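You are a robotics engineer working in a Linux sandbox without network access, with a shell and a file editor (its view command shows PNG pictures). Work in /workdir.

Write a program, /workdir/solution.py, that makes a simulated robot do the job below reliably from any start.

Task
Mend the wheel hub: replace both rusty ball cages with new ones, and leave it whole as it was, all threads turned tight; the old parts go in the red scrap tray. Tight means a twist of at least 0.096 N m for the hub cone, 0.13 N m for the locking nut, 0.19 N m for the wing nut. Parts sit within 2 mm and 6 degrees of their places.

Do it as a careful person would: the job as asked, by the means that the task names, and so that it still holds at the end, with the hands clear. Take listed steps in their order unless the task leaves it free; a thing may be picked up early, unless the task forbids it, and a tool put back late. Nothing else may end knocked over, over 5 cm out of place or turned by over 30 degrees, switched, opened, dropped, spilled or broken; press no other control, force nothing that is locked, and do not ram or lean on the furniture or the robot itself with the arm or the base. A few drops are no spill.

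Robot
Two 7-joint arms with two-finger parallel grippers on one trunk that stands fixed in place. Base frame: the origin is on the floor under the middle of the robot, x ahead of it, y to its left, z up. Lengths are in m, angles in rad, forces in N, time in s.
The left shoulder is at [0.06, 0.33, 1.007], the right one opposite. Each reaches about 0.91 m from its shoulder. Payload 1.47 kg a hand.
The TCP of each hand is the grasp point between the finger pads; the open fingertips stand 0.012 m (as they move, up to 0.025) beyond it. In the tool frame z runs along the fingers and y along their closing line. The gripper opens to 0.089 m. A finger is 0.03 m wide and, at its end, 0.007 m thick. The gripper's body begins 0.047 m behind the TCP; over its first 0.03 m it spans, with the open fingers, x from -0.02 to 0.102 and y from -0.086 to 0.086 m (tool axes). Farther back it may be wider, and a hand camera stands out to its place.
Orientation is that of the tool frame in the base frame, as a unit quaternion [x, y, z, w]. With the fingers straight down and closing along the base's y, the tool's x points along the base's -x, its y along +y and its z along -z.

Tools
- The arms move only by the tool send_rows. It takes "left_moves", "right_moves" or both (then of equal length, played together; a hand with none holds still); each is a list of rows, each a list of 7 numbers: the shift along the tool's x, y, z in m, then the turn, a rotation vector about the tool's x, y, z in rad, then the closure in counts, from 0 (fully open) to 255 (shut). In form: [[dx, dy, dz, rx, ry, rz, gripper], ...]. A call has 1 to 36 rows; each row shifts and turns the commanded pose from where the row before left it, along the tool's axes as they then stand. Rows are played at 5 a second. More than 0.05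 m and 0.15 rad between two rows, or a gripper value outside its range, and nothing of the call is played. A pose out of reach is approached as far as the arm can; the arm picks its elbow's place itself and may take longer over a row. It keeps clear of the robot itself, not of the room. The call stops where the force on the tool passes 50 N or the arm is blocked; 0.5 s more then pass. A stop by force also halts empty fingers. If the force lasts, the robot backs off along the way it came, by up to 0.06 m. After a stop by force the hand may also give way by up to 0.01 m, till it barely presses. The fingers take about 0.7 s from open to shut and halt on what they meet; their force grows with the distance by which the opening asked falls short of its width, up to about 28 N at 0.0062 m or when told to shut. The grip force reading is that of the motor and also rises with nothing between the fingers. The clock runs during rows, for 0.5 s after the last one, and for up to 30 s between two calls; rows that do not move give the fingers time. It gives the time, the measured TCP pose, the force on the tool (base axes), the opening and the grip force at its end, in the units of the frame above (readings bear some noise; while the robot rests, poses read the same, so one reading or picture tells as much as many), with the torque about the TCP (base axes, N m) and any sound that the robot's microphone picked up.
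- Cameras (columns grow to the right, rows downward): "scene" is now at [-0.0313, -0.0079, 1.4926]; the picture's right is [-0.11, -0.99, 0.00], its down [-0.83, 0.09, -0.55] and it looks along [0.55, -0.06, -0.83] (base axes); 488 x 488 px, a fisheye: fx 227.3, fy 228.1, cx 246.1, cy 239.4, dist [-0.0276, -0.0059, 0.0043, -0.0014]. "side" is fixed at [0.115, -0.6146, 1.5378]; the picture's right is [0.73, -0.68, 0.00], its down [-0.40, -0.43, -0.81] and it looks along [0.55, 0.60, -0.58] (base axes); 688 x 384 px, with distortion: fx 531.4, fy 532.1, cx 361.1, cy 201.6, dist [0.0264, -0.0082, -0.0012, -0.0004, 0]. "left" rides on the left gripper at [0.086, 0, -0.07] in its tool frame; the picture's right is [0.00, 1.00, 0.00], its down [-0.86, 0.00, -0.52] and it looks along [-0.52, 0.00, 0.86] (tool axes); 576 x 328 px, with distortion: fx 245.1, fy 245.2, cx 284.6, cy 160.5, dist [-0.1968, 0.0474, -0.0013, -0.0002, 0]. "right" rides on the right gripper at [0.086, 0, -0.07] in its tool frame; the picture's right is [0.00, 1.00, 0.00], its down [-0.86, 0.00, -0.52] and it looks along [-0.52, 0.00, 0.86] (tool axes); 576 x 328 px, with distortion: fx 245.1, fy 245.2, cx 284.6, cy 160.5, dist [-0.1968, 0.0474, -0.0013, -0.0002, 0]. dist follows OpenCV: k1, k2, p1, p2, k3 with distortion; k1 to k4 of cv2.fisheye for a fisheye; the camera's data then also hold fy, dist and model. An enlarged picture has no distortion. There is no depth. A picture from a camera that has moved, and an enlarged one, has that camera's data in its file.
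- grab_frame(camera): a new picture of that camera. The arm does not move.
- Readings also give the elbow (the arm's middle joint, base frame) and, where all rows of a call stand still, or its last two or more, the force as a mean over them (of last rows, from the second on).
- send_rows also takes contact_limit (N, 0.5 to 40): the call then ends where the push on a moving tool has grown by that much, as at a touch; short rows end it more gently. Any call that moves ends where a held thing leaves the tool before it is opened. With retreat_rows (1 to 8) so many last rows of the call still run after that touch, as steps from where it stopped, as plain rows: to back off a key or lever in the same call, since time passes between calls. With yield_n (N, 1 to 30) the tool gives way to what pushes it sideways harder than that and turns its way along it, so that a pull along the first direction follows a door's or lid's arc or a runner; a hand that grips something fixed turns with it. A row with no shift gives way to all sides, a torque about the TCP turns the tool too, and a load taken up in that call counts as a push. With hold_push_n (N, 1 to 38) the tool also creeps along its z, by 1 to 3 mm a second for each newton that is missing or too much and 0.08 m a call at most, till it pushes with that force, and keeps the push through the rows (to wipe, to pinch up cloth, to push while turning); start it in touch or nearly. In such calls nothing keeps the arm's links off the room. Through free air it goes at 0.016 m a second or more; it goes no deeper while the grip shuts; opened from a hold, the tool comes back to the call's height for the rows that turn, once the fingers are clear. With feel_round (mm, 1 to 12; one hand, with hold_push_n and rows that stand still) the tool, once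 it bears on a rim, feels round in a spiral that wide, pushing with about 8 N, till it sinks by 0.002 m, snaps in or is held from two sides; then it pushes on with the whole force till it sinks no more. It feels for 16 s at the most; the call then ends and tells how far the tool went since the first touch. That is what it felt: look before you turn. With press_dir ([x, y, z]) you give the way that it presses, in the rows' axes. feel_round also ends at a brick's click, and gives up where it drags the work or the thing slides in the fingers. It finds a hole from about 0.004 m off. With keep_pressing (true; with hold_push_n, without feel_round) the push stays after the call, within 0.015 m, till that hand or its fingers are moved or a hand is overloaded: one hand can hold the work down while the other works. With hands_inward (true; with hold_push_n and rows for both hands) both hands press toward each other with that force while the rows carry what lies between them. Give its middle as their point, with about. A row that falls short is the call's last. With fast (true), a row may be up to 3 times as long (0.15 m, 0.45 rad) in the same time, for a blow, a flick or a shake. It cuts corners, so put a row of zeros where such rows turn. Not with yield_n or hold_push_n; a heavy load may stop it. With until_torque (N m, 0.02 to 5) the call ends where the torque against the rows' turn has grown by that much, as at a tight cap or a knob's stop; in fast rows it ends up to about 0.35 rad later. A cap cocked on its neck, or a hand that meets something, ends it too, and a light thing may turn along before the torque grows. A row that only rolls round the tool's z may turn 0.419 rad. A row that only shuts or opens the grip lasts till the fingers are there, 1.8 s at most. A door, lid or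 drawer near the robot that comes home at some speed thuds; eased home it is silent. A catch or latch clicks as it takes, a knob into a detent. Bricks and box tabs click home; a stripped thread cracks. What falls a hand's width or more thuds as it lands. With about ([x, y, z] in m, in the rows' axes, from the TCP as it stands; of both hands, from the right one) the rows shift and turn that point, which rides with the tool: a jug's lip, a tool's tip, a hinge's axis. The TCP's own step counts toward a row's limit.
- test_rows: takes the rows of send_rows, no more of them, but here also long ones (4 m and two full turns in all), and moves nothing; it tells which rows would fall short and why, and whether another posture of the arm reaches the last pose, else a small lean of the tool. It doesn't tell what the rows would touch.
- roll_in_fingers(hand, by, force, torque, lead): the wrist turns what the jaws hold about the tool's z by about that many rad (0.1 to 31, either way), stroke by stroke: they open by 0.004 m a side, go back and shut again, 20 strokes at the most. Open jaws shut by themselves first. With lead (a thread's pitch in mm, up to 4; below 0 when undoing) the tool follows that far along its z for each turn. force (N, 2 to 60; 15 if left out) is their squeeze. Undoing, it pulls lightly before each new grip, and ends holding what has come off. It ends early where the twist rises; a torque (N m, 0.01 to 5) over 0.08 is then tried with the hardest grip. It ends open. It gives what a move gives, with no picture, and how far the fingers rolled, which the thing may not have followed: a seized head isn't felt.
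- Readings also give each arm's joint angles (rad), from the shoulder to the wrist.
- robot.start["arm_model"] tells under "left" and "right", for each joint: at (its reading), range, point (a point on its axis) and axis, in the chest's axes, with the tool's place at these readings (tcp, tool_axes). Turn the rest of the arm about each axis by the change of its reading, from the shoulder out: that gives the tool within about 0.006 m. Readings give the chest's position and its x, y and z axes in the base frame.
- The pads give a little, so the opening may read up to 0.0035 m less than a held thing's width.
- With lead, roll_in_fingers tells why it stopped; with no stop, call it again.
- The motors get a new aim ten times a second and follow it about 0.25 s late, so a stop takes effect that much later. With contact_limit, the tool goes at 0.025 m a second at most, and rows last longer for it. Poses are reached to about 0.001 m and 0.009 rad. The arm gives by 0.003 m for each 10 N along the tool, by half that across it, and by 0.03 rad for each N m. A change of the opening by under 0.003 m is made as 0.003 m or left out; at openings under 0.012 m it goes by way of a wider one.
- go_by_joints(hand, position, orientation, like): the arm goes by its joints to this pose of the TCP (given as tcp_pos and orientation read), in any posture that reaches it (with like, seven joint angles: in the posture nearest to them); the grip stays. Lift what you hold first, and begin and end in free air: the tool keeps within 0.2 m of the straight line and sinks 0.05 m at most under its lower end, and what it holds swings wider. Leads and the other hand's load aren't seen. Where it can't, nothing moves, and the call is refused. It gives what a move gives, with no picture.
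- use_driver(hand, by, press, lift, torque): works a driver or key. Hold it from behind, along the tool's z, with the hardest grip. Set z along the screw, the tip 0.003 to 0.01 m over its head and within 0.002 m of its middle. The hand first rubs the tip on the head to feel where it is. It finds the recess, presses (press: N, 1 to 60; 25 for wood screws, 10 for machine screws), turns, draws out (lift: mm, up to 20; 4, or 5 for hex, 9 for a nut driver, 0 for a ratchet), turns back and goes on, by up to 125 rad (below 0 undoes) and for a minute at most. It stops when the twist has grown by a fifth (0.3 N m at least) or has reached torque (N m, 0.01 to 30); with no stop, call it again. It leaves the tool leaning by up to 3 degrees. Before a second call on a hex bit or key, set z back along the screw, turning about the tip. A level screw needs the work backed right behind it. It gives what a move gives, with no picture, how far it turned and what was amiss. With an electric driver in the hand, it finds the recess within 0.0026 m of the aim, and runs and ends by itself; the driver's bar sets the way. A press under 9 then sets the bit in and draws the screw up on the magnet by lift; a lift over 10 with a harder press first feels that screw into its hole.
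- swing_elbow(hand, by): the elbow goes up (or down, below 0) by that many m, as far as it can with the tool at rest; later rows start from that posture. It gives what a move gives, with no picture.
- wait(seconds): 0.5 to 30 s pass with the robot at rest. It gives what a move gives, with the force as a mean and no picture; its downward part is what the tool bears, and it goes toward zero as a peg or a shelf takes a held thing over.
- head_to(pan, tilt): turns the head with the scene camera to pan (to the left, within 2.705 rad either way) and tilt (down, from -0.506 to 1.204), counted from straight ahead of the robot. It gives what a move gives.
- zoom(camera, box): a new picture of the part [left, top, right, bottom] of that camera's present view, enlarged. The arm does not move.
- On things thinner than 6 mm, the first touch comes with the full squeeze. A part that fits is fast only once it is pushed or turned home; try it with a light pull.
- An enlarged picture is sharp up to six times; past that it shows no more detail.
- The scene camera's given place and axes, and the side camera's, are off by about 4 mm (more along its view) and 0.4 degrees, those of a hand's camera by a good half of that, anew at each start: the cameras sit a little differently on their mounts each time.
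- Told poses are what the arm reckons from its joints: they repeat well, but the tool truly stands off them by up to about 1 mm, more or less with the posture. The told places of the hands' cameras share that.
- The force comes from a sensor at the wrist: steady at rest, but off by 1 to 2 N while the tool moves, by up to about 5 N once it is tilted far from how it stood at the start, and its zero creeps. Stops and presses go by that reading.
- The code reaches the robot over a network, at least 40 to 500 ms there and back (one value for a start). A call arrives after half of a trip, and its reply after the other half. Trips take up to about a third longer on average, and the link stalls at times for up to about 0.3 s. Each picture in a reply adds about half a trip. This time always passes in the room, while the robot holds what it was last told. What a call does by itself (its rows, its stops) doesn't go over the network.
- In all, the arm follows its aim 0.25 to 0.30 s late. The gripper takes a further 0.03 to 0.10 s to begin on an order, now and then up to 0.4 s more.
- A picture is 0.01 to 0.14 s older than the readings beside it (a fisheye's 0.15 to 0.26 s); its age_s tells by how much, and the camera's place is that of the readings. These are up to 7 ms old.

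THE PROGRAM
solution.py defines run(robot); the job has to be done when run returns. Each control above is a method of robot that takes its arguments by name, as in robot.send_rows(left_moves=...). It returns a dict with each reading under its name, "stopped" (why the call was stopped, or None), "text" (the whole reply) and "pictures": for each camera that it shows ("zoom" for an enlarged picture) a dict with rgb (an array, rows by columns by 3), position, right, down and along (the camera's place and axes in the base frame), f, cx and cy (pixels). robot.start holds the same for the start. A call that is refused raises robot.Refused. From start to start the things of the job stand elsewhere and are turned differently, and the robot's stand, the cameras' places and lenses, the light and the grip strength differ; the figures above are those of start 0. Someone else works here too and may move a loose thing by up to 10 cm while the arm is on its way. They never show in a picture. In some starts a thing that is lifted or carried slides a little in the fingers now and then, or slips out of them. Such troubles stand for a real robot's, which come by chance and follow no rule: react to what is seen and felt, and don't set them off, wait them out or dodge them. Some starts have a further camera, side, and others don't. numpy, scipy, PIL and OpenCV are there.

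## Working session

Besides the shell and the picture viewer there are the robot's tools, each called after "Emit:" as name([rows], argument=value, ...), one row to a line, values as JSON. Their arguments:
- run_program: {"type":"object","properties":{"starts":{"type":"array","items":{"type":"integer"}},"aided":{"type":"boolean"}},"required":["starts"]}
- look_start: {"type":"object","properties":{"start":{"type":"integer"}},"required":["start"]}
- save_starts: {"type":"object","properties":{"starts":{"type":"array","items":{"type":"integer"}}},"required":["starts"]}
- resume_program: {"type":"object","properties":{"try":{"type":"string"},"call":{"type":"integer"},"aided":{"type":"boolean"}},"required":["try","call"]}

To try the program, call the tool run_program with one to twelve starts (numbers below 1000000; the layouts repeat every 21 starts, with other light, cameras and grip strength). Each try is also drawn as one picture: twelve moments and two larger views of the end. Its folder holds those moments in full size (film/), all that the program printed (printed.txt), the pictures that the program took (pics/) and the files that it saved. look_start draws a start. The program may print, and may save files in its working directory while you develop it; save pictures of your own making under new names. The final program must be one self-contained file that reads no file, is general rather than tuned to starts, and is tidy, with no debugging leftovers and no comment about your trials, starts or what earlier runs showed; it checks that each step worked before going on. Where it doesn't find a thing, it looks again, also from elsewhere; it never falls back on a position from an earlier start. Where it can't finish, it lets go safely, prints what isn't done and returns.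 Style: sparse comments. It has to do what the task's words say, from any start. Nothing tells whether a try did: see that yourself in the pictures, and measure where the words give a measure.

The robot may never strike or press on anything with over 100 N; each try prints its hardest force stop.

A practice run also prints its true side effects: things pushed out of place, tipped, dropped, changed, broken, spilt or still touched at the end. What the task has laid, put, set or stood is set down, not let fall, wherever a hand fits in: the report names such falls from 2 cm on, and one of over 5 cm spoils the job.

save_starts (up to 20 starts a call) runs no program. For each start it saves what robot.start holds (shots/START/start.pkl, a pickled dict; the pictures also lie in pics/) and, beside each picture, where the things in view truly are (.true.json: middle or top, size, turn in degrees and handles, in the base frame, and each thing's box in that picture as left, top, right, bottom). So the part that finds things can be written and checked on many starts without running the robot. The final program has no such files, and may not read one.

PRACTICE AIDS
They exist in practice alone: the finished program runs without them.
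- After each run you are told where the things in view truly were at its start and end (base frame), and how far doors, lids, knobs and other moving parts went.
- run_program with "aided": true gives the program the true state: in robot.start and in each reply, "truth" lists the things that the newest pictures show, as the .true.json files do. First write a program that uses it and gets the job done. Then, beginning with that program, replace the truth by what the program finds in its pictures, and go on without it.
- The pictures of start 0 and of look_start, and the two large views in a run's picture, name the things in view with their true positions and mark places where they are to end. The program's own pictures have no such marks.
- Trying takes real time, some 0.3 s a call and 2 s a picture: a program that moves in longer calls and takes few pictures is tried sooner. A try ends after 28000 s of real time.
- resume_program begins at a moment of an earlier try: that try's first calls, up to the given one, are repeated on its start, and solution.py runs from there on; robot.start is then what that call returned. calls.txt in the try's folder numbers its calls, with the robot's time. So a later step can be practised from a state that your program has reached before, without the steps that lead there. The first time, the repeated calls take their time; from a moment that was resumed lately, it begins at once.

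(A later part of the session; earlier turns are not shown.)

View /tmp/v/m.png

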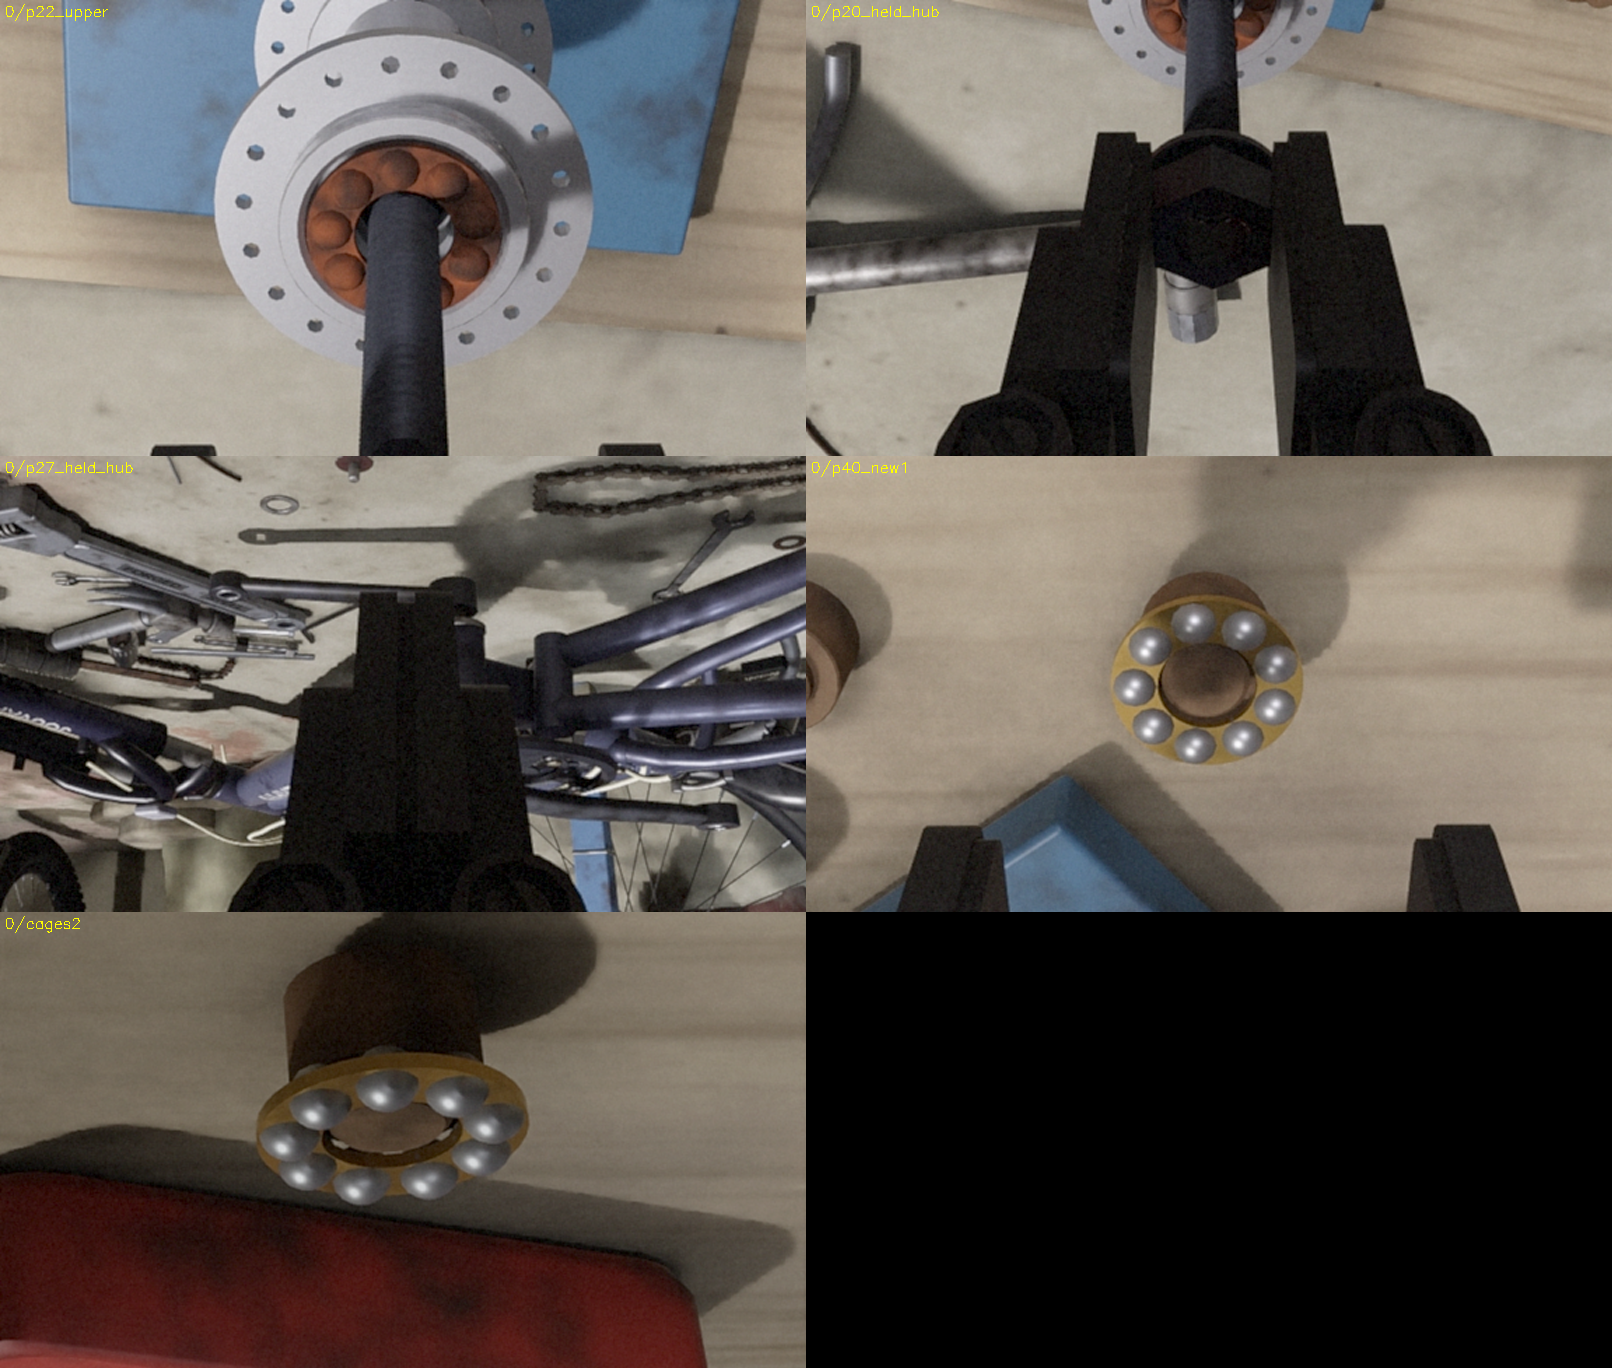

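```bash
cd /workdir && ls && ls runs && cat dev/sk.py
```

```text
dev
pics
runs
shots
solution.py
start0
002_start0
003_start0
004_start0
005_start0
006_start0
007_start1
007_start10
007_start5
008_start0
008_start1
008_start10
import numpy as np, cv2, time
from scipy.spatial.transform import Rotation as Rot

UP = np.array([0.0, 0.0, 1.0])
SHOULDER = np.array([0.06, 0.33])
CAM_P = np.array([0.086, 0.0, -0.07])
CAM_R = np.array([[0, 1, 0], [-0.8557, 0, -0.5175], [-0.5175, 0, 0.8557]])
AXLE_TOP = 0.178
LEAN = np.radians(30)
PITCH = 0.001

def facing(yaw, lean=0.0):
    return Rot.from_euler('z', yaw) * Rot.from_quat([0, 1, 0, 0]) * Rot.from_euler('y', -lean)
def counts(w): return int(np.clip(round(255 * (1 - w / 0.0895)), 0, 255))
def tip(w): return np.sqrt(0.055 ** 2 - ((w - 0.018) / 2) ** 2) - 0.03
def at(xy, z): return np.array([xy[0], xy[1], z])
def bearing(xy): return np.arctan2(xy[1] - SHOULDER[1], xy[0] - SHOULDER[0])

class Arm:
    def __init__(s, robot, hand):
        s.robot, s.hand, s.last, s.grip = robot, hand, robot.start, 0
        s.sync()
    def read(s, k): return np.array(s.last[s.hand + '_' + k])
    @property
    def pos(s): return s.read('tcp_pos')
    @property
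    def rot(s): return Rot.from_quat(s.read('orientation'))
    @property
    def width(s): return float(s.read('gripper_width'))
    def sync(s): s.p, s.R = s.pos, s.rot
    def play(s, path, **opt):
        for i in range(0, len(path), 36):
            rows, p, R = [], s.p, s.R
            for q, Q, g in path[i:i + 36]:
                d = np.round(R.inv().apply(q - p), 4); t = np.round((R.inv() * Q).as_rotvec(), 4)
                if abs(t[2]) > 0.145: t[:2] = 0
                rows.append([*map(float, d), *map(float, t), int(g)])
                p, R = p + R.apply(d), R * Rot.from_rotvec(t)
            s.last = s.robot.send_rows(**{s.hand + '_moves': rows}, **opt)
            s.grip = rows[-1][6]; s.p, s.R = p, R
            if s.last['stopped'] or 'hold_push_n' in opt:
                s.sync()
                return s.last['stopped']
    def line(s, p, R=None, step=0.045, grip=None, start=None, rstep=0.14):
        p0, R0 = start or (s.p, s.R)
        t = np.zeros(3) if R is None else (R0.inv() * R).as_rotvec()
        n = int(max(1, np.ceil(np.linalg.norm(p - p0) / step - 1e-6), np.ceil(np.linalg.norm(t) / rstep)))
        return [(p0 + (p - p0) * k / n, R0 * Rot.from_rotvec(t * k / n), s.grip if grip is None else grip) for k in range(1, n + 1)]
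    def go(s, p, R=None, step=0.045, grip=None, **opt): return s.play(s.line(p, R, step, grip), **opt)
    def via(s, pts, R=None, grip=None, **opt):
        path = []
        for i, p in enumerate(pts):
            path += s.line(p, R if i >= len(pts) - 2 else None, grip=grip, start=path[-1][:2] if path else None)
        return s.play(path, **opt)
    def spin(s, a, p=None, grip=None, step=0.41):
        n = int(np.ceil(abs(a) / step - 1e-6)); p = s.p if p is None else p
        return [(s.p + (p - s.p) * k / n, s.R * Rot.from_rotvec([0, 0, -a * k / n]), s.grip if grip is None else grip) for k in range(1, n + 1)]
    def jaws(s, g): return s.play([(s.p, s.R, g)])
    def hold(s, g): return [(s.p, s.R, g)]
    def settle(s, p, R=None, tol=0.0004, tries=4):
        for k in range(tries):
            e = p - s.pos
            if np.linalg.norm(e[:2]) < tol and abs(e[2]) < 2 * tol: break
            s.play([(s.p + e + 0.002 * UP, R or s.R, s.grip), (s.p + e, R or s.R, s.grip), (s.p + e, R or s.R, s.grip)])
        return k

class Job:
    def __init__(s, robot):
        s.robot = robot; s.arm = Arm(robot, 'left'); s.t0 = time.time(); s.known = {}; s.npic = 0
    def log(s, tag, *names):
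        a = s.arm; r = a.last
        tr = ['%s %s y%d t%d' % (t['name'][:6], ((np.array(t['centre']) - at(s.hub0, s.B)) * 1000).round().astype(int), t['yaw'], t['tilt']) for t in r.get('truth', []) if t['name'] in names and 'centre' in t]
        print('%4.0f %-14s' % (r['time'], tag), ((a.pos - at(s.hub0, s.B)) * 1000).round(1), 'w%.1f' % (a.width * 1000), 'F', r['left_ft_force'], 'Tz', r['left_wrist_torque'][2], (r['stopped'] or '')[:70], '|', '; '.join(tr), *[l for l in r['text'].split('\n') if 'sound' in l or 'hear' in l or 'crack' in l or 'thud' in l or 'click' in l], flush=True)
    def look(s, P, half, tag):
        a = s.arm; c = CAM_R @ (a.rot.inv().apply(P - a.pos) - CAM_P)
        x, y = c[:2] / c[2]; r2 = x * x + y * y; k = 1 - 0.1968 * r2 + 0.0474 * r2 * r2
        u, v, h = 284.6 + 245 * x * k, 160.5 + 245 * y * k, min(160, max(27, half / c[2] * 245)); w = h * 576 / 328
        u, v = np.clip(u, w, 576 - w), np.clip(v, h, 328 - h)
        r = s.robot.zoom(camera='left', box=[int(u - w), int(v - h), int(u + w), int(v + h)])
        s.keep(r, 'zoom', tag)
    def keep(s, r, cam, tag):
        import pickle
        pic = dict(r['pictures'][cam], tcp=s.arm.pos, quat=s.arm.rot.as_quat(), truth=r.get('truth'), width=s.arm.width)
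        pickle.dump(pic, open('p%02d_%s.pkl' % (s.npic, tag), 'wb')); s.npic += 1
        if 'truth' in r: s.arm.last['truth'] = r['truth']
    def frame(s, tag): s.keep(s.robot.grab_frame(camera='left'), 'left', tag)
    def true(s, name, near=None):
        c = [np.array(t['centre']) for t in s.arm.last['truth'] if t['name'] == name and 'centre' in t]
        if not c: return None
        return c[0] if near is None else min(c, key=lambda p: np.linalg.norm(p[:2] - near[:2]))
    def travel(s, p, R, grip=None, height=None):
        a = s.arm; h = max(s.B + 0.225 if height is None else height, p[2])
        pts = ([at(a.p, h)] if a.p[2] < h - 0.002 else []) + [at(p, h), p]
        st = a.via(pts, R, grip)
        if st: s.log('TRAVEL STOP')
        return st
    def lower(s, z, limit=3, over=0.003, step=0.005):
        a = s.arm; path = a.line(at(a.p, z + 0.004), step=step) if a.p[2] > z + 0.005 else []
        path += a.line(at(a.p, z - over), step=0.001, start=path[-1][:2] if path else None)
        return a.play(path, contact_limit=limit)
    def lift(s, z):
        a = s.arm
        for k in range(3):
            if not a.go(at(a.p, z), step=0.005, contact_limit=10): return
            s.log('LIFT STOP')
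    def unscrew(s, name, z, yaw, width, gap, stroke):
        a = s.arm; lo = bearing(s.hub) + np.pi - stroke / 2
        s.travel(at(s.hub, s.B + 0.22), facing(yaw), counts(width + 0.014))
        s.look(at(s.hub, z), 0.03, name[:4])
        z += tip(width); a.go(at(s.hub, z)); a.settle(at(s.hub, z))
        turned = 0
        for k in range(20):
            a.jaws(255); p0 = a.pos; z0 = p0[2]
            if k == 0:
                s.log('grip ' + name[:4], name)
                a.play(a.spin(0.15, step=0.05)); s.log(' break', name); first = 0.15
            else: first = 0
            ang = lo + stroke - yaw
            dz = PITCH * ang / 2 / np.pi
            path = a.spin(ang - first, at(a.p, z0 + dz))
            pull = turned > 4.2 * 2 * np.pi
            if pull: path += [(path[-1][0] + 0.0025 * UP, path[-1][1], 255)] * 2
            a.play(path); turned += ang; z += dz
            if stroke == np.pi and k > 0 and k < 6:
                s.ends.append((p0[:2] + a.pos[:2]) / 2); s.hub = np.mean(s.ends, 0)
            if pull and a.pos[2] - z0 - dz > 0.0013 and a.read('ft_force')[2] > -2:
                s.log(' off %.2f' % (turned / 2 / np.pi), name); break
            g = counts(gap); yaw = lo
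            a.play(a.hold(g) + a.spin(-stroke, at(s.hub, z), g))
        s.lift(s.B + 0.215)
        a.play(a.spin(-stroke + 0.01))
        return lo
    def park(s, name, xy, yaw, width, below, lean=0):
        a = s.arm
        s.look(a.pos + a.rot.apply([0, 0, 0.024]), 0.03, 'held_' + name[:4]); s.log('held', name)
        z = s.B + below
        s.travel(at(xy, z + 0.012), facing(yaw, lean), height=a.p[2]); s.log('over', name)
        s.lower(z); s.log('set %.1f' % ((a.pos[2] - z) * 1000), name)
        s.known[name] = (a.pos, yaw)
        a.jaws(counts(width + 0.012))
        a.go(a.p + (0.045 if not lean else 0.03) * UP)
        s.look(at(xy, s.B + 0.005), 0.03, 'parked_' + name[:4]); s.log('parked', name)
    def to_tray(s, lean):
        a = s.arm; name = 'rusty ball cage'
        s.look(a.pos + a.rot.apply([0, 0, 0.024]), 0.03, 'held_rusty'); s.log('held', name)
        T = s.tray + [0, 0.02 * (1 if lean else -1), 0]
        R = facing(bearing(T) + 0.3, np.radians(22))
        s.travel(at(T, s.B + 0.09) - R.apply([0, 0, 0.024]), R, height=a.p[2])
        s.frame('tray'); t = s.true('red scrap tray'); s.log('tray', 'red scrap tray', name)
        if t is not None: T = T + t - s.tray; s.tray = t
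        p = at(T, s.B + 0.004 + 0.008) - R.apply([0, 0, 0.024])
        a.go(p + 0.02 * UP); s.lower(p[2]); s.log('in tray', name)
        a.jaws(counts(0.036)); a.go(a.p + 0.07 * UP); s.frame('tray_after'); s.log('left', name)
    def onto_axle(s, name, R, off, bottom, seat, limit=4):
        """off: TCP relative to the part's axis; bottom: TCP height over the part's underside"""
        a = s.arm; z = s.B + AXLE_TOP + bottom; p = at(s.hub + off[:2], z + 0.003)
        s.travel(p + 0.004 * UP, R, height=z + 0.012)
        s.look(at(s.hub, s.B + AXLE_TOP + 0.01), 0.03, 'onto_' + name[:4])
        a.go(p); n = a.settle(p); s.log('above %d' % n, name)
        if a.go(at(a.p, z - 0.005), step=0.001, contact_limit=3):
            s.log('BLOCKED %.1f' % ((a.pos[2] - z) * 1000), name)
            a.play(a.hold(255) * 5, hold_push_n=8, feel_round=3, press_dir=[float(v) for v in a.R.inv().apply(-UP)]); s.log('felt', name)
            print('    ', [l for l in a.last['text'].split('\n') if not l.startswith(('left_', 'right_', 'chest', 'head', 'time'))])
        z = s.B + seat + bottom
        s.lower(z, limit); s.log('seated %.1f' % ((a.pos[2] - z) * 1000), name)
        return a.pos[2] - z
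    def screw(s, name, width, gap, stroke, seat_z, goal):
        a = s.arm; hi = bearing(s.hub) + np.pi + stroke / 2
        z = a.pos[2]
        for k in range(16):
            dz = PITCH * stroke / 2 / np.pi
            push = 0.0012 if k < 2 else 0.0
            if push: a.play([(at(a.p, z - push), a.R, 255)])
            st = a.play(a.spin(-stroke, at(a.p, z - dz - push)), until_torque=0.1)
            if st or k < 3: s.log(' turn %d' % k, name)
            if st: break
            z = a.pos[2]
            g = counts(gap)
            a.play(a.hold(g) + a.spin(stroke, at(s.hub, z), g)); a.jaws(255); z = a.pos[2]
        s.log(' k=%d dz=%.1f' % (k, (a.pos[2] - seat_z) * 1000), name)
        if a.read('joint angles')[6] < -1.6 and stroke > 4:
            g = counts(gap); a.play(a.hold(g) + a.spin(2 * np.pi / 3, None, g)); a.jaws(255)
        T = []
        for k in range(14):
            a.play(a.spin(-0.1, step=0.05)); T.append(float(a.read('wrist_torque')[2]))
            if T[-1] > goal: break
        print('     torques', T); s.log(' tight', name)
        a.jaws(counts(width + 0.014)); a.go(at(s.hub, s.B + 0.22)); s.look(at(s.hub, s.B + 0.15), 0.03, 'done_' + name[:4]); s.log(' done', name)
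    def fetch(s, name, width, lean=0):
        a = s.arm; p, yaw = s.known[name]
        s.travel(p + 0.045 * UP, facing(yaw, lean), counts(width + 0.014))
        s.look(at(p, s.B + 0.005), 0.03, 'fetch_' + name[:4]); s.log('fetch', name)
        a.go(p); a.settle(p); a.jaws(255); s.log('grip', name)
        e = a.pos - p
        a.go(a.p + 0.02 * UP, step=0.01)
        return a.pos * 0 + e, p[2] - s.B + e[2]
    def run(s):
        a = s.arm; robot = s.robot
        right = Arm(robot, 'right'); right.go(np.array([0.33, -0.42, 1.1]))
        a.last = right.last
        s.frame('start')
        s.hub0 = s.true('hub shell')[:2]; s.hub = s.hub0.copy(); s.B = B = 0.759; s.ends = []
        H = lambda dx, dy: s.hub0 + [dx, dy]
        a.go(at(H(-0.12, -0.1), B + 0.28), facing(0)); s.frame('over1'); s.tray = s.true('red scrap tray')
        cages = sorted([np.array(t['centre']) for t in a.last['truth'] if t['name'] == 'new ball cage'], key=lambda p: -p[1])
        a.go(at(H(-0.12, 0.2), B + 0.28), facing(0.3)); s.frame('over2')
        a.go(at(s.hub, B + 0.22), facing(0))
        for k in range(4):
            if k: a.play(a.spin(np.pi / 2))
            s.look(at(s.hub, B + 0.02), 0.1, 'cal%d' % k); s.look(at(s.hub, B + 0.165), 0.035, 'wing%d' % k)
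        a.play(a.spin(-np.pi))
        a.go(at(s.hub, B + AXLE_TOP + tip(0) + 0.006), grip=255); s.lower(B + AXLE_TOP + tip(0), 2); s.log('axle top')
        s.B = B = a.pos[2] - tip(0) - AXLE_TOP; print('B', B)
        a.go(at(s.hub, B + 0.22))
        spots = {'wing nut': H(-0.115, 0.06), 'locking nut': H(-0.115, 0.0), 'dust shield': H(-0.115, -0.06), 'hub cone': H(-0.035, 0.2), 'hub shell': H(-0.035, 0.28)}
        y = s.unscrew('wing nut', B + 0.1555, np.pi / 2, 0.019, 0.075, np.pi); print('hub', (s.hub - s.hub0) * 1000, np.std(s.ends, 0) * 1000)
        s.park('wing nut', spots['wing nut'], 0.1, 0.019, tip(0.019) + 0.0015)
        y = s.unscrew('locking nut', B + 0.147, 0, 0.017, 0.027, np.radians(300))
        s.park('locking nut', spots['locking nut'], 0.1, 0.017, tip(0.017) + 0.001)
        z = B + 0.1345 + tip(0.034)
        s.travel(at(s.hub, z), facing(0.1), counts(0.047)); a.settle(at(s.hub, z)); a.jaws(255); s.log('grip shield', 'dust shield')
        s.lift(B + 0.215)
        s.park('dust shield', spots['dust shield'], 0.1, 0.034, tip(0.034) + 0.0015)
        y = s.unscrew('hub cone', B + 0.1345, 0, 0.017, 0.027, np.radians(300))
        s.park('hub cone', spots['hub cone'], 0.4, 0.017, tip(0.017) + 0.0065)
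        z = B + 0.127 + tip(0.03)
        s.travel(at(s.hub, B + 0.22), facing(0.1), counts(0.031)); s.look(at(s.hub, B + 0.127), 0.03, 'upper')
        a.go(at(s.hub, z + 0.005)); a.settle(at(s.hub, z + 0.005))
        s.lower(z, 2); s.log('rim %.1f' % ((a.pos[2] - z) * 1000))
        a.jaws(255); s.log('grip upper', 'rusty ball cage')
        s.lift(B + 0.215); s.to_tray(0)
        R = facing(bearing(s.hub) + 0.3, LEAN)
        off = -R.apply([0, 0, tip(0.052) - 0.012])
        p = at(s.hub, B + 0.1195) + off
        s.travel(at(p, B + 0.22), R, counts(0.066)); s.look(at(s.hub, B + 0.127), 0.04, 'shell')
        a.go(p); a.settle(p); a.jaws(255); s.log('grip shell', 'hub shell')
        s.lift(p[2] + 0.135)
        s.park('hub shell', spots['hub shell'], 0.3, 0.052, p[2] - B - 0.055, LEAN)
        offc = -R.apply([0.004, 0, tip(0.026) - 0.006])
        p = at(s.hub, B + 0.055) + offc
        s.travel(at(p, B + 0.22), R, counts(0.04)); a.go(p + 0.04 * UP); s.look(at(s.hub, B + 0.055), 0.03, 'lower')
        a.go(p, step=0.01); a.settle(p); a.jaws(255); s.log('grip lower', 'rusty ball cage')
        s.lift(p[2] + 0.135); s.to_tray(1)
        s.travel(at(s.hub, B + 0.22) + offc, R, 0); s.look(at(s.hub, B + 0.055), 0.03, 'bare')
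        # new lower cage
        name = 'new ball cage'; c = cages[1]; R2 = facing(bearing(c) + 0.4, LEAN); off2 = -R2.apply([0.004, 0, tip(0.026) - 0.006])
        s.travel(c + off2 + 0.045 * UP, R2, counts(0.04)); s.look(c, 0.03, 'new0'); s.log('new', name)
        c = s.true(name, c); p = c + off2 + (B - 0.759) * UP
        a.go(p, step=0.015); a.settle(p); a.jaws(255); s.log('grip new', name)
        a.go(a.p + 0.02 * UP, step=0.01)
        s.onto_axle(name, R, offc, offc[2] + 0.003, 0.052)
        a.jaws(counts(0.04)); a.go(a.p + 0.04 * UP); s.look(at(s.hub, B + 0.055), 0.03, 'lower_new'); s.log('lower new', name)
        e, bottom = s.fetch('hub shell', 0.052, LEAN)
        s.onto_axle('hub shell', R, off, bottom, 0.055)
        a.jaws(counts(0.066)); a.go(at(a.p, B + 0.22)); s.look(at(s.hub, B + 0.127), 0.04, 'shell_on'); s.log('shell on', 'hub shell', name)
        c = cages[0]; s.travel(c + 0.07 * UP, facing(0), counts(0.04)); s.look(c, 0.03, 'new1'); s.log('new', name)
        c = s.true(name, c); p = at(c, B + 0.0153 + tip(0.026))
        a.go(p, step=0.015); a.settle(p); a.jaws(255); s.log('grip new', name); bottom = a.pos[2] - B - 0.012
        a.go(a.p + 0.02 * UP, step=0.01)
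        s.onto_axle(name, facing(0), np.zeros(3), bottom, 0.124)
        a.jaws(counts(0.04)); a.go(at(a.p, B + 0.22)); s.look(at(s.hub, B + 0.127), 0.03, 'upper_new'); s.log('upper new', name)
        for name, w, gap, stroke, seat, goal in [('hub cone', 0.017, 0.027, np.radians(300), 0.128, 0.17), ('dust shield', 0.034, 0, 0, 0.133, 0), ('locking nut', 0.017, 0.027, np.radians(300), 0.146, 0.22), ('wing nut', 0.019, 0.075, np.pi, 0.154, 0.3)]:
            e, bottom = s.fetch(name, w)
            if stroke:
                hi = bearing(s.hub) + np.pi + stroke / 2
                s.travel(at(s.hub, B + 0.225), facing(0.3)); a.play(a.spin(hi - 0.3))
                s.onto_axle(name, facing(hi), np.zeros(3), bottom, seat + 0.006)
                s.screw(name, w, gap, stroke, B + seat + bottom, goal)
                q = a.read('joint angles')[6]
                if q > -1.5: a.play(a.spin(-(q + 1.8)))
            else:
                s.onto_axle(name, facing(0.1), np.zeros(3), bottom, seat)
                a.jaws(counts(w + 0.012)); a.go(at(s.hub, B + 0.22))
        a.go(at(H(-0.2, 0), B + 0.25), facing(0, 0.4)); s.frame('end'); print('real', time.time() - s.t0)

def run(robot):
    Job(robot).run()
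```

```bash
cd /workdir && cat dev/lib0.py && cat dev/rect.py && cat dev/pk.py && cat dev/mont.py && sed -n 140,175p runs/008_start0/calls.txt | cut -c1-220
```

```text
import numpy as np, cv2, pickle
from scipy.spatial.transform import Rotation as Rot

DOWN = Rot.from_quat([0, 1, 0, 0])

def down(yaw=0.0, pitch=0.0):
    return Rot.from_euler('z', yaw) * DOWN * Rot.from_euler('y', pitch)

class Bot:
    def __init__(s, robot):
        s.r = robot; s.last = robot.start; s.grip = {'left': 0, 'right': 0}; s.n = 0
    def call(s, name, **k):
        r = getattr(s.r, name)(**k)
        if 'left_tcp_pos' in r: s.last = r
        return r
    def pose(s, h):
        return np.array(s.last[h + '_tcp_pos']), Rot.from_quat(s.last[h + '_orientation'])
    def rows(s, h, p, R, step=0.045, rstep=0.14, grip=None, start=None):
        p0, R0 = start or s.pose(h)
        p = np.array(p, float)
        rv = (R0.inv() * R).as_rotvec()
        n = int(max(1, np.ceil(np.linalg.norm(p - p0) / step), np.ceil(np.linalg.norm(rv) / rstep)))
        g = s.grip[h] if grip is None else grip
        out = []
        for i in range(n):
            Ri = R0 * Rot.from_rotvec(rv * i / n)
            out.append([*map(float, Ri.inv().apply((p - p0) / n)), *map(float, rv / n), int(g)])
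        return out
    def move(s, h, p, R=None, step=0.045, rstep=0.14, grip=None, **k):
        R = s.pose(h)[1] if R is None else R
        rows = s.rows(h, p, R, step, rstep, grip)
        if grip is not None: s.grip[h] = grip
        for i in range(0, len(rows), 36):
            r = s.call('send_rows', **{h + '_moves': rows[i:i + 36]}, **k)
            if r['stopped']: break
        return r
    def save(s, name, pic):
        cv2.imwrite(name + '.png', pic['rgb'][:, :, ::-1])
        pickle.dump(pic, open(name + '.pkl', 'wb'))

def project(pic, P):
    P = np.atleast_2d(P) - pic['position']
    c = np.stack([P @ pic['right'], P @ pic['down'], P @ pic['along']], -1)
    x, y = c[:, 0] / c[:, 2], c[:, 1] / c[:, 2]
    d = pic.get('dist')
    if d is not None and pic.get('model') == 'fisheye':
        r = np.hypot(x, y); t = np.arctan(r)
        k = t * (1 + d[0]*t**2 + d[1]*t**4 + d[2]*t**6 + d[3]*t**8) / np.maximum(r, 1e-9)
        x, y = x * k, y * k
    elif d is not None:
        r2 = x*x + y*y; k = 1 + d[0]*r2 + d[1]*r2**2 + d[4]*r2**3
        x, y = x*k + 2*d[2]*x*y + d[3]*(r2 + 2*x*x), y*k + d[2]*(r2 + 2*y*y) + 2*d[3]*x*y
    return np.stack([pic['f'] * x + pic['cx'], pic.get('fy', pic['f']) * y + pic['cy']], -1)

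def zoomat(b, cam, P, half, name, full=True):
    pic = b.call('grab_frame', camera=cam)['pictures'][cam]
    if full: b.save(name + '_full', pic)
    H, W = pic['rgb'].shape[:2]
    u, v = project(pic, P)[0]
    hw = half * W / H
    u = np.clip(u, hw, W - hw); v = np.clip(v, half, H - half)
    r = b.call('zoom', camera=cam, box=[int(u - hw), int(v - half), int(u + hw), int(v + half)])
    z = r['pictures']['zoom']; b.save(name, z)
    pass
    return z

CAM_P = np.array([0.086, 0, -0.07])
CAM_A = np.array([-0.5175, 0, 0.8557])
def cam_pose(c, target):
    a = np.array(target, float) - c; a /= np.linalg.norm(a)
    yaw = np.arctan2(a[1], a[0]); pitch = np.arccos(-a[2]) - np.arcsin(0.5175)
    R = down(yaw, -pitch)
    return np.array(c) - R.apply(CAM_P), R
def show(b, h, tag=''):
    r = b.last
    p, R = b.pose(h)
    z = R.apply([0, 0, 1]); x = R.apply([-1, 0, 0])
    print(tag, 't=%.1f' % r['time'], p.round(4), 'z', z.round(4), 'yaw %.3f' % np.arctan2(x[1], x[0]), 'F', r[h + '_ft_force'], 'T', r[h + '_wrist_torque'], 'w', r[h + '_gripper_width'], 'g', r[h + '_grip_force'], 'q7', r[h + '_joint angles'][6], r['stopped'], flush=True)
def truth(b, *names):
    for t in b.last.get('truth', []):
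        if t['name'] in names and 'centre' in t: print('   ', t['name'], t['centre'], t['yaw'], t['tilt'])
import sys, pickle, numpy as np, cv2
sys.path.insert(0,'/workdir/dev')
from lib0 import project
def vert(pic, c, zr, w=0.04, res=0.0001):
    """picture resampled on the vertical plane through c that faces the camera"""
    d=np.array(c[:2])-pic['position'][:2]; d/=np.linalg.norm(d)
    e=np.array([d[1],-d[0],0])
    us=np.arange(-w,w,res); zs=np.arange(zr[1],zr[0],-res)
    U,Z=np.meshgrid(us,zs)
    P=np.array([c[0],c[1],0])+U[...,None]*e+Z[...,None]*np.array([0,0,1.])
    uv=project(pic,P.reshape(-1,3)).reshape(*U.shape,2).astype(np.float32)
    im=cv2.remap(pic['rgb'][:,:,::-1].copy(),uv[...,0],uv[...,1],cv2.INTER_CUBIC)
    im=np.clip((im/255.)**0.6*255,0,255).astype(np.uint8)
    for z in np.arange(np.ceil(zr[0]*200)/200,zr[1],0.005):
        y=int(round((zr[1]-z)/res)); cv2.line(im,(0,y),(25,y),(0,255,0),1); cv2.putText(im,'%.3f'%z,(27,y+4),0,0.4,(0,255,0),1)
    for u in np.arange(-w,w,0.005):
        x=int(round((u+w)/res)); cv2.line(im,(x,0),(x,12),(0,255,0),1)
    return im
def flat(pic, c, z, w=0.04, res=0.0001, h=None):
    h=h or w
    X,Y=np.meshgrid(np.arange(h,-h,-res),np.arange(w,-w,-res),indexing='ij')
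    P=np.stack([c[0]+X,c[1]+Y,np.full_like(X,z)],-1)
    uv=project(pic,P.reshape(-1,3)).reshape(*X.shape,2).astype(np.float32)
    return cv2.remap(pic['rgb'][:,:,::-1].copy(),uv[...,0],uv[...,1],cv2.INTER_CUBIC)
L=lambda f: pickle.load(open(f,'rb'))
import sys, pickle, cv2, numpy as np, glob
def pm(files, out, n=3, gamma=0.7, scale=1):
    ims=[]
    for f in files:
        im=pickle.load(open(f,'rb'))['rgb'][:,:,::-1]
        im=np.clip((im/255.)**gamma*255,0,255).astype(np.uint8)
        if scale!=1: im=cv2.resize(im,None,fx=scale,fy=scale,interpolation=cv2.INTER_AREA if scale<1 else cv2.INTER_CUBIC)
        cv2.putText(im,f.split('start')[-1][:-4],(4,16),0,0.5,(0,255,255),1); ims.append(im)
    H=max(i.shape[0] for i in ims); W=max(i.shape[1] for i in ims)
    ims=[cv2.copyMakeBorder(i,0,H-i.shape[0],0,W-i.shape[1],0) for i in ims]
    while len(ims)%n: ims.append(np.zeros_like(ims[0]))
    cv2.imwrite(out,np.vstack([np.hstack(ims[i:i+n]) for i in range(0,len(ims),n)]))
if __name__=='__main__':
    pm(sys.argv[3:],'/tmp/v/m.png',int(sys.argv[1]),scale=float(sys.argv[2]))
import sys, cv2, numpy as np, glob
def mont(files, out, n=3, scale=1.0):
    ims=[]
    for f in files:
        im=cv2.imread(f)
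        if scale!=1: im=cv2.resize(im,None,fx=scale,fy=scale,interpolation=cv2.INTER_AREA if scale<1 else cv2.INTER_CUBIC)
        cv2.putText(im,f.split('/')[-1][:-4],(4,16),0,0.5,(0,255,255),1)
        ims.append(im)
    H=max(i.shape[0] for i in ims); W=max(i.shape[1] for i in ims)
    ims=[cv2.copyMakeBorder(i,0,H-i.shape[0],0,W-i.shape[1],0) for i in ims]
    while len(ims)%n: ims.append(np.zeros_like(ims[0]))
    cv2.imwrite(out,np.vstack([np.hstack(ims[i:i+n]) for i in range(0,len(ims),n)]))
if __name__=='__main__':
    mont(sys.argv[4:],sys.argv[1],int(sys.argv[2]),float(sys.argv[3]))
140 263.9 s send_rows
141 267.5 s send_rows
142 270.1 s send_rows
143 273.3 s send_rows
144 273.3 s zoom
145 276.6 s send_rows
146 278.5 s send_rows
147 279.5 s send_rows
148 281.1 s send_rows
149 281.1 s zoom
150 283.9 s send_rows
151 284.0 s zoom
152 285.0 s send_rows
153 286.2 s send_rows
154 287.4 s send_rows
155 288.6 s send_rows
156 289.8 s send_rows
157 291.8 s send_rows
158 293.0 s send_rows
159 294.3 s send_rows
160 295.5 s send_rows
161 296.8 s send_rows
162 296.9 s zoom
163 299.0 s send_rows
164 299.0 s grab_frame
165 300.2 s send_rows
166 301.2 s send_rows
167 302.7 s send_rows
168 304.5 s send_rows
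169 304.6 s grab_frame
170 306.3 s send_rows
171 306.4 s zoom
172 307.6 s send_rows
173 308.8 s send_rows
174 310.2 s send_rows
175 316.4 s send_rows
```

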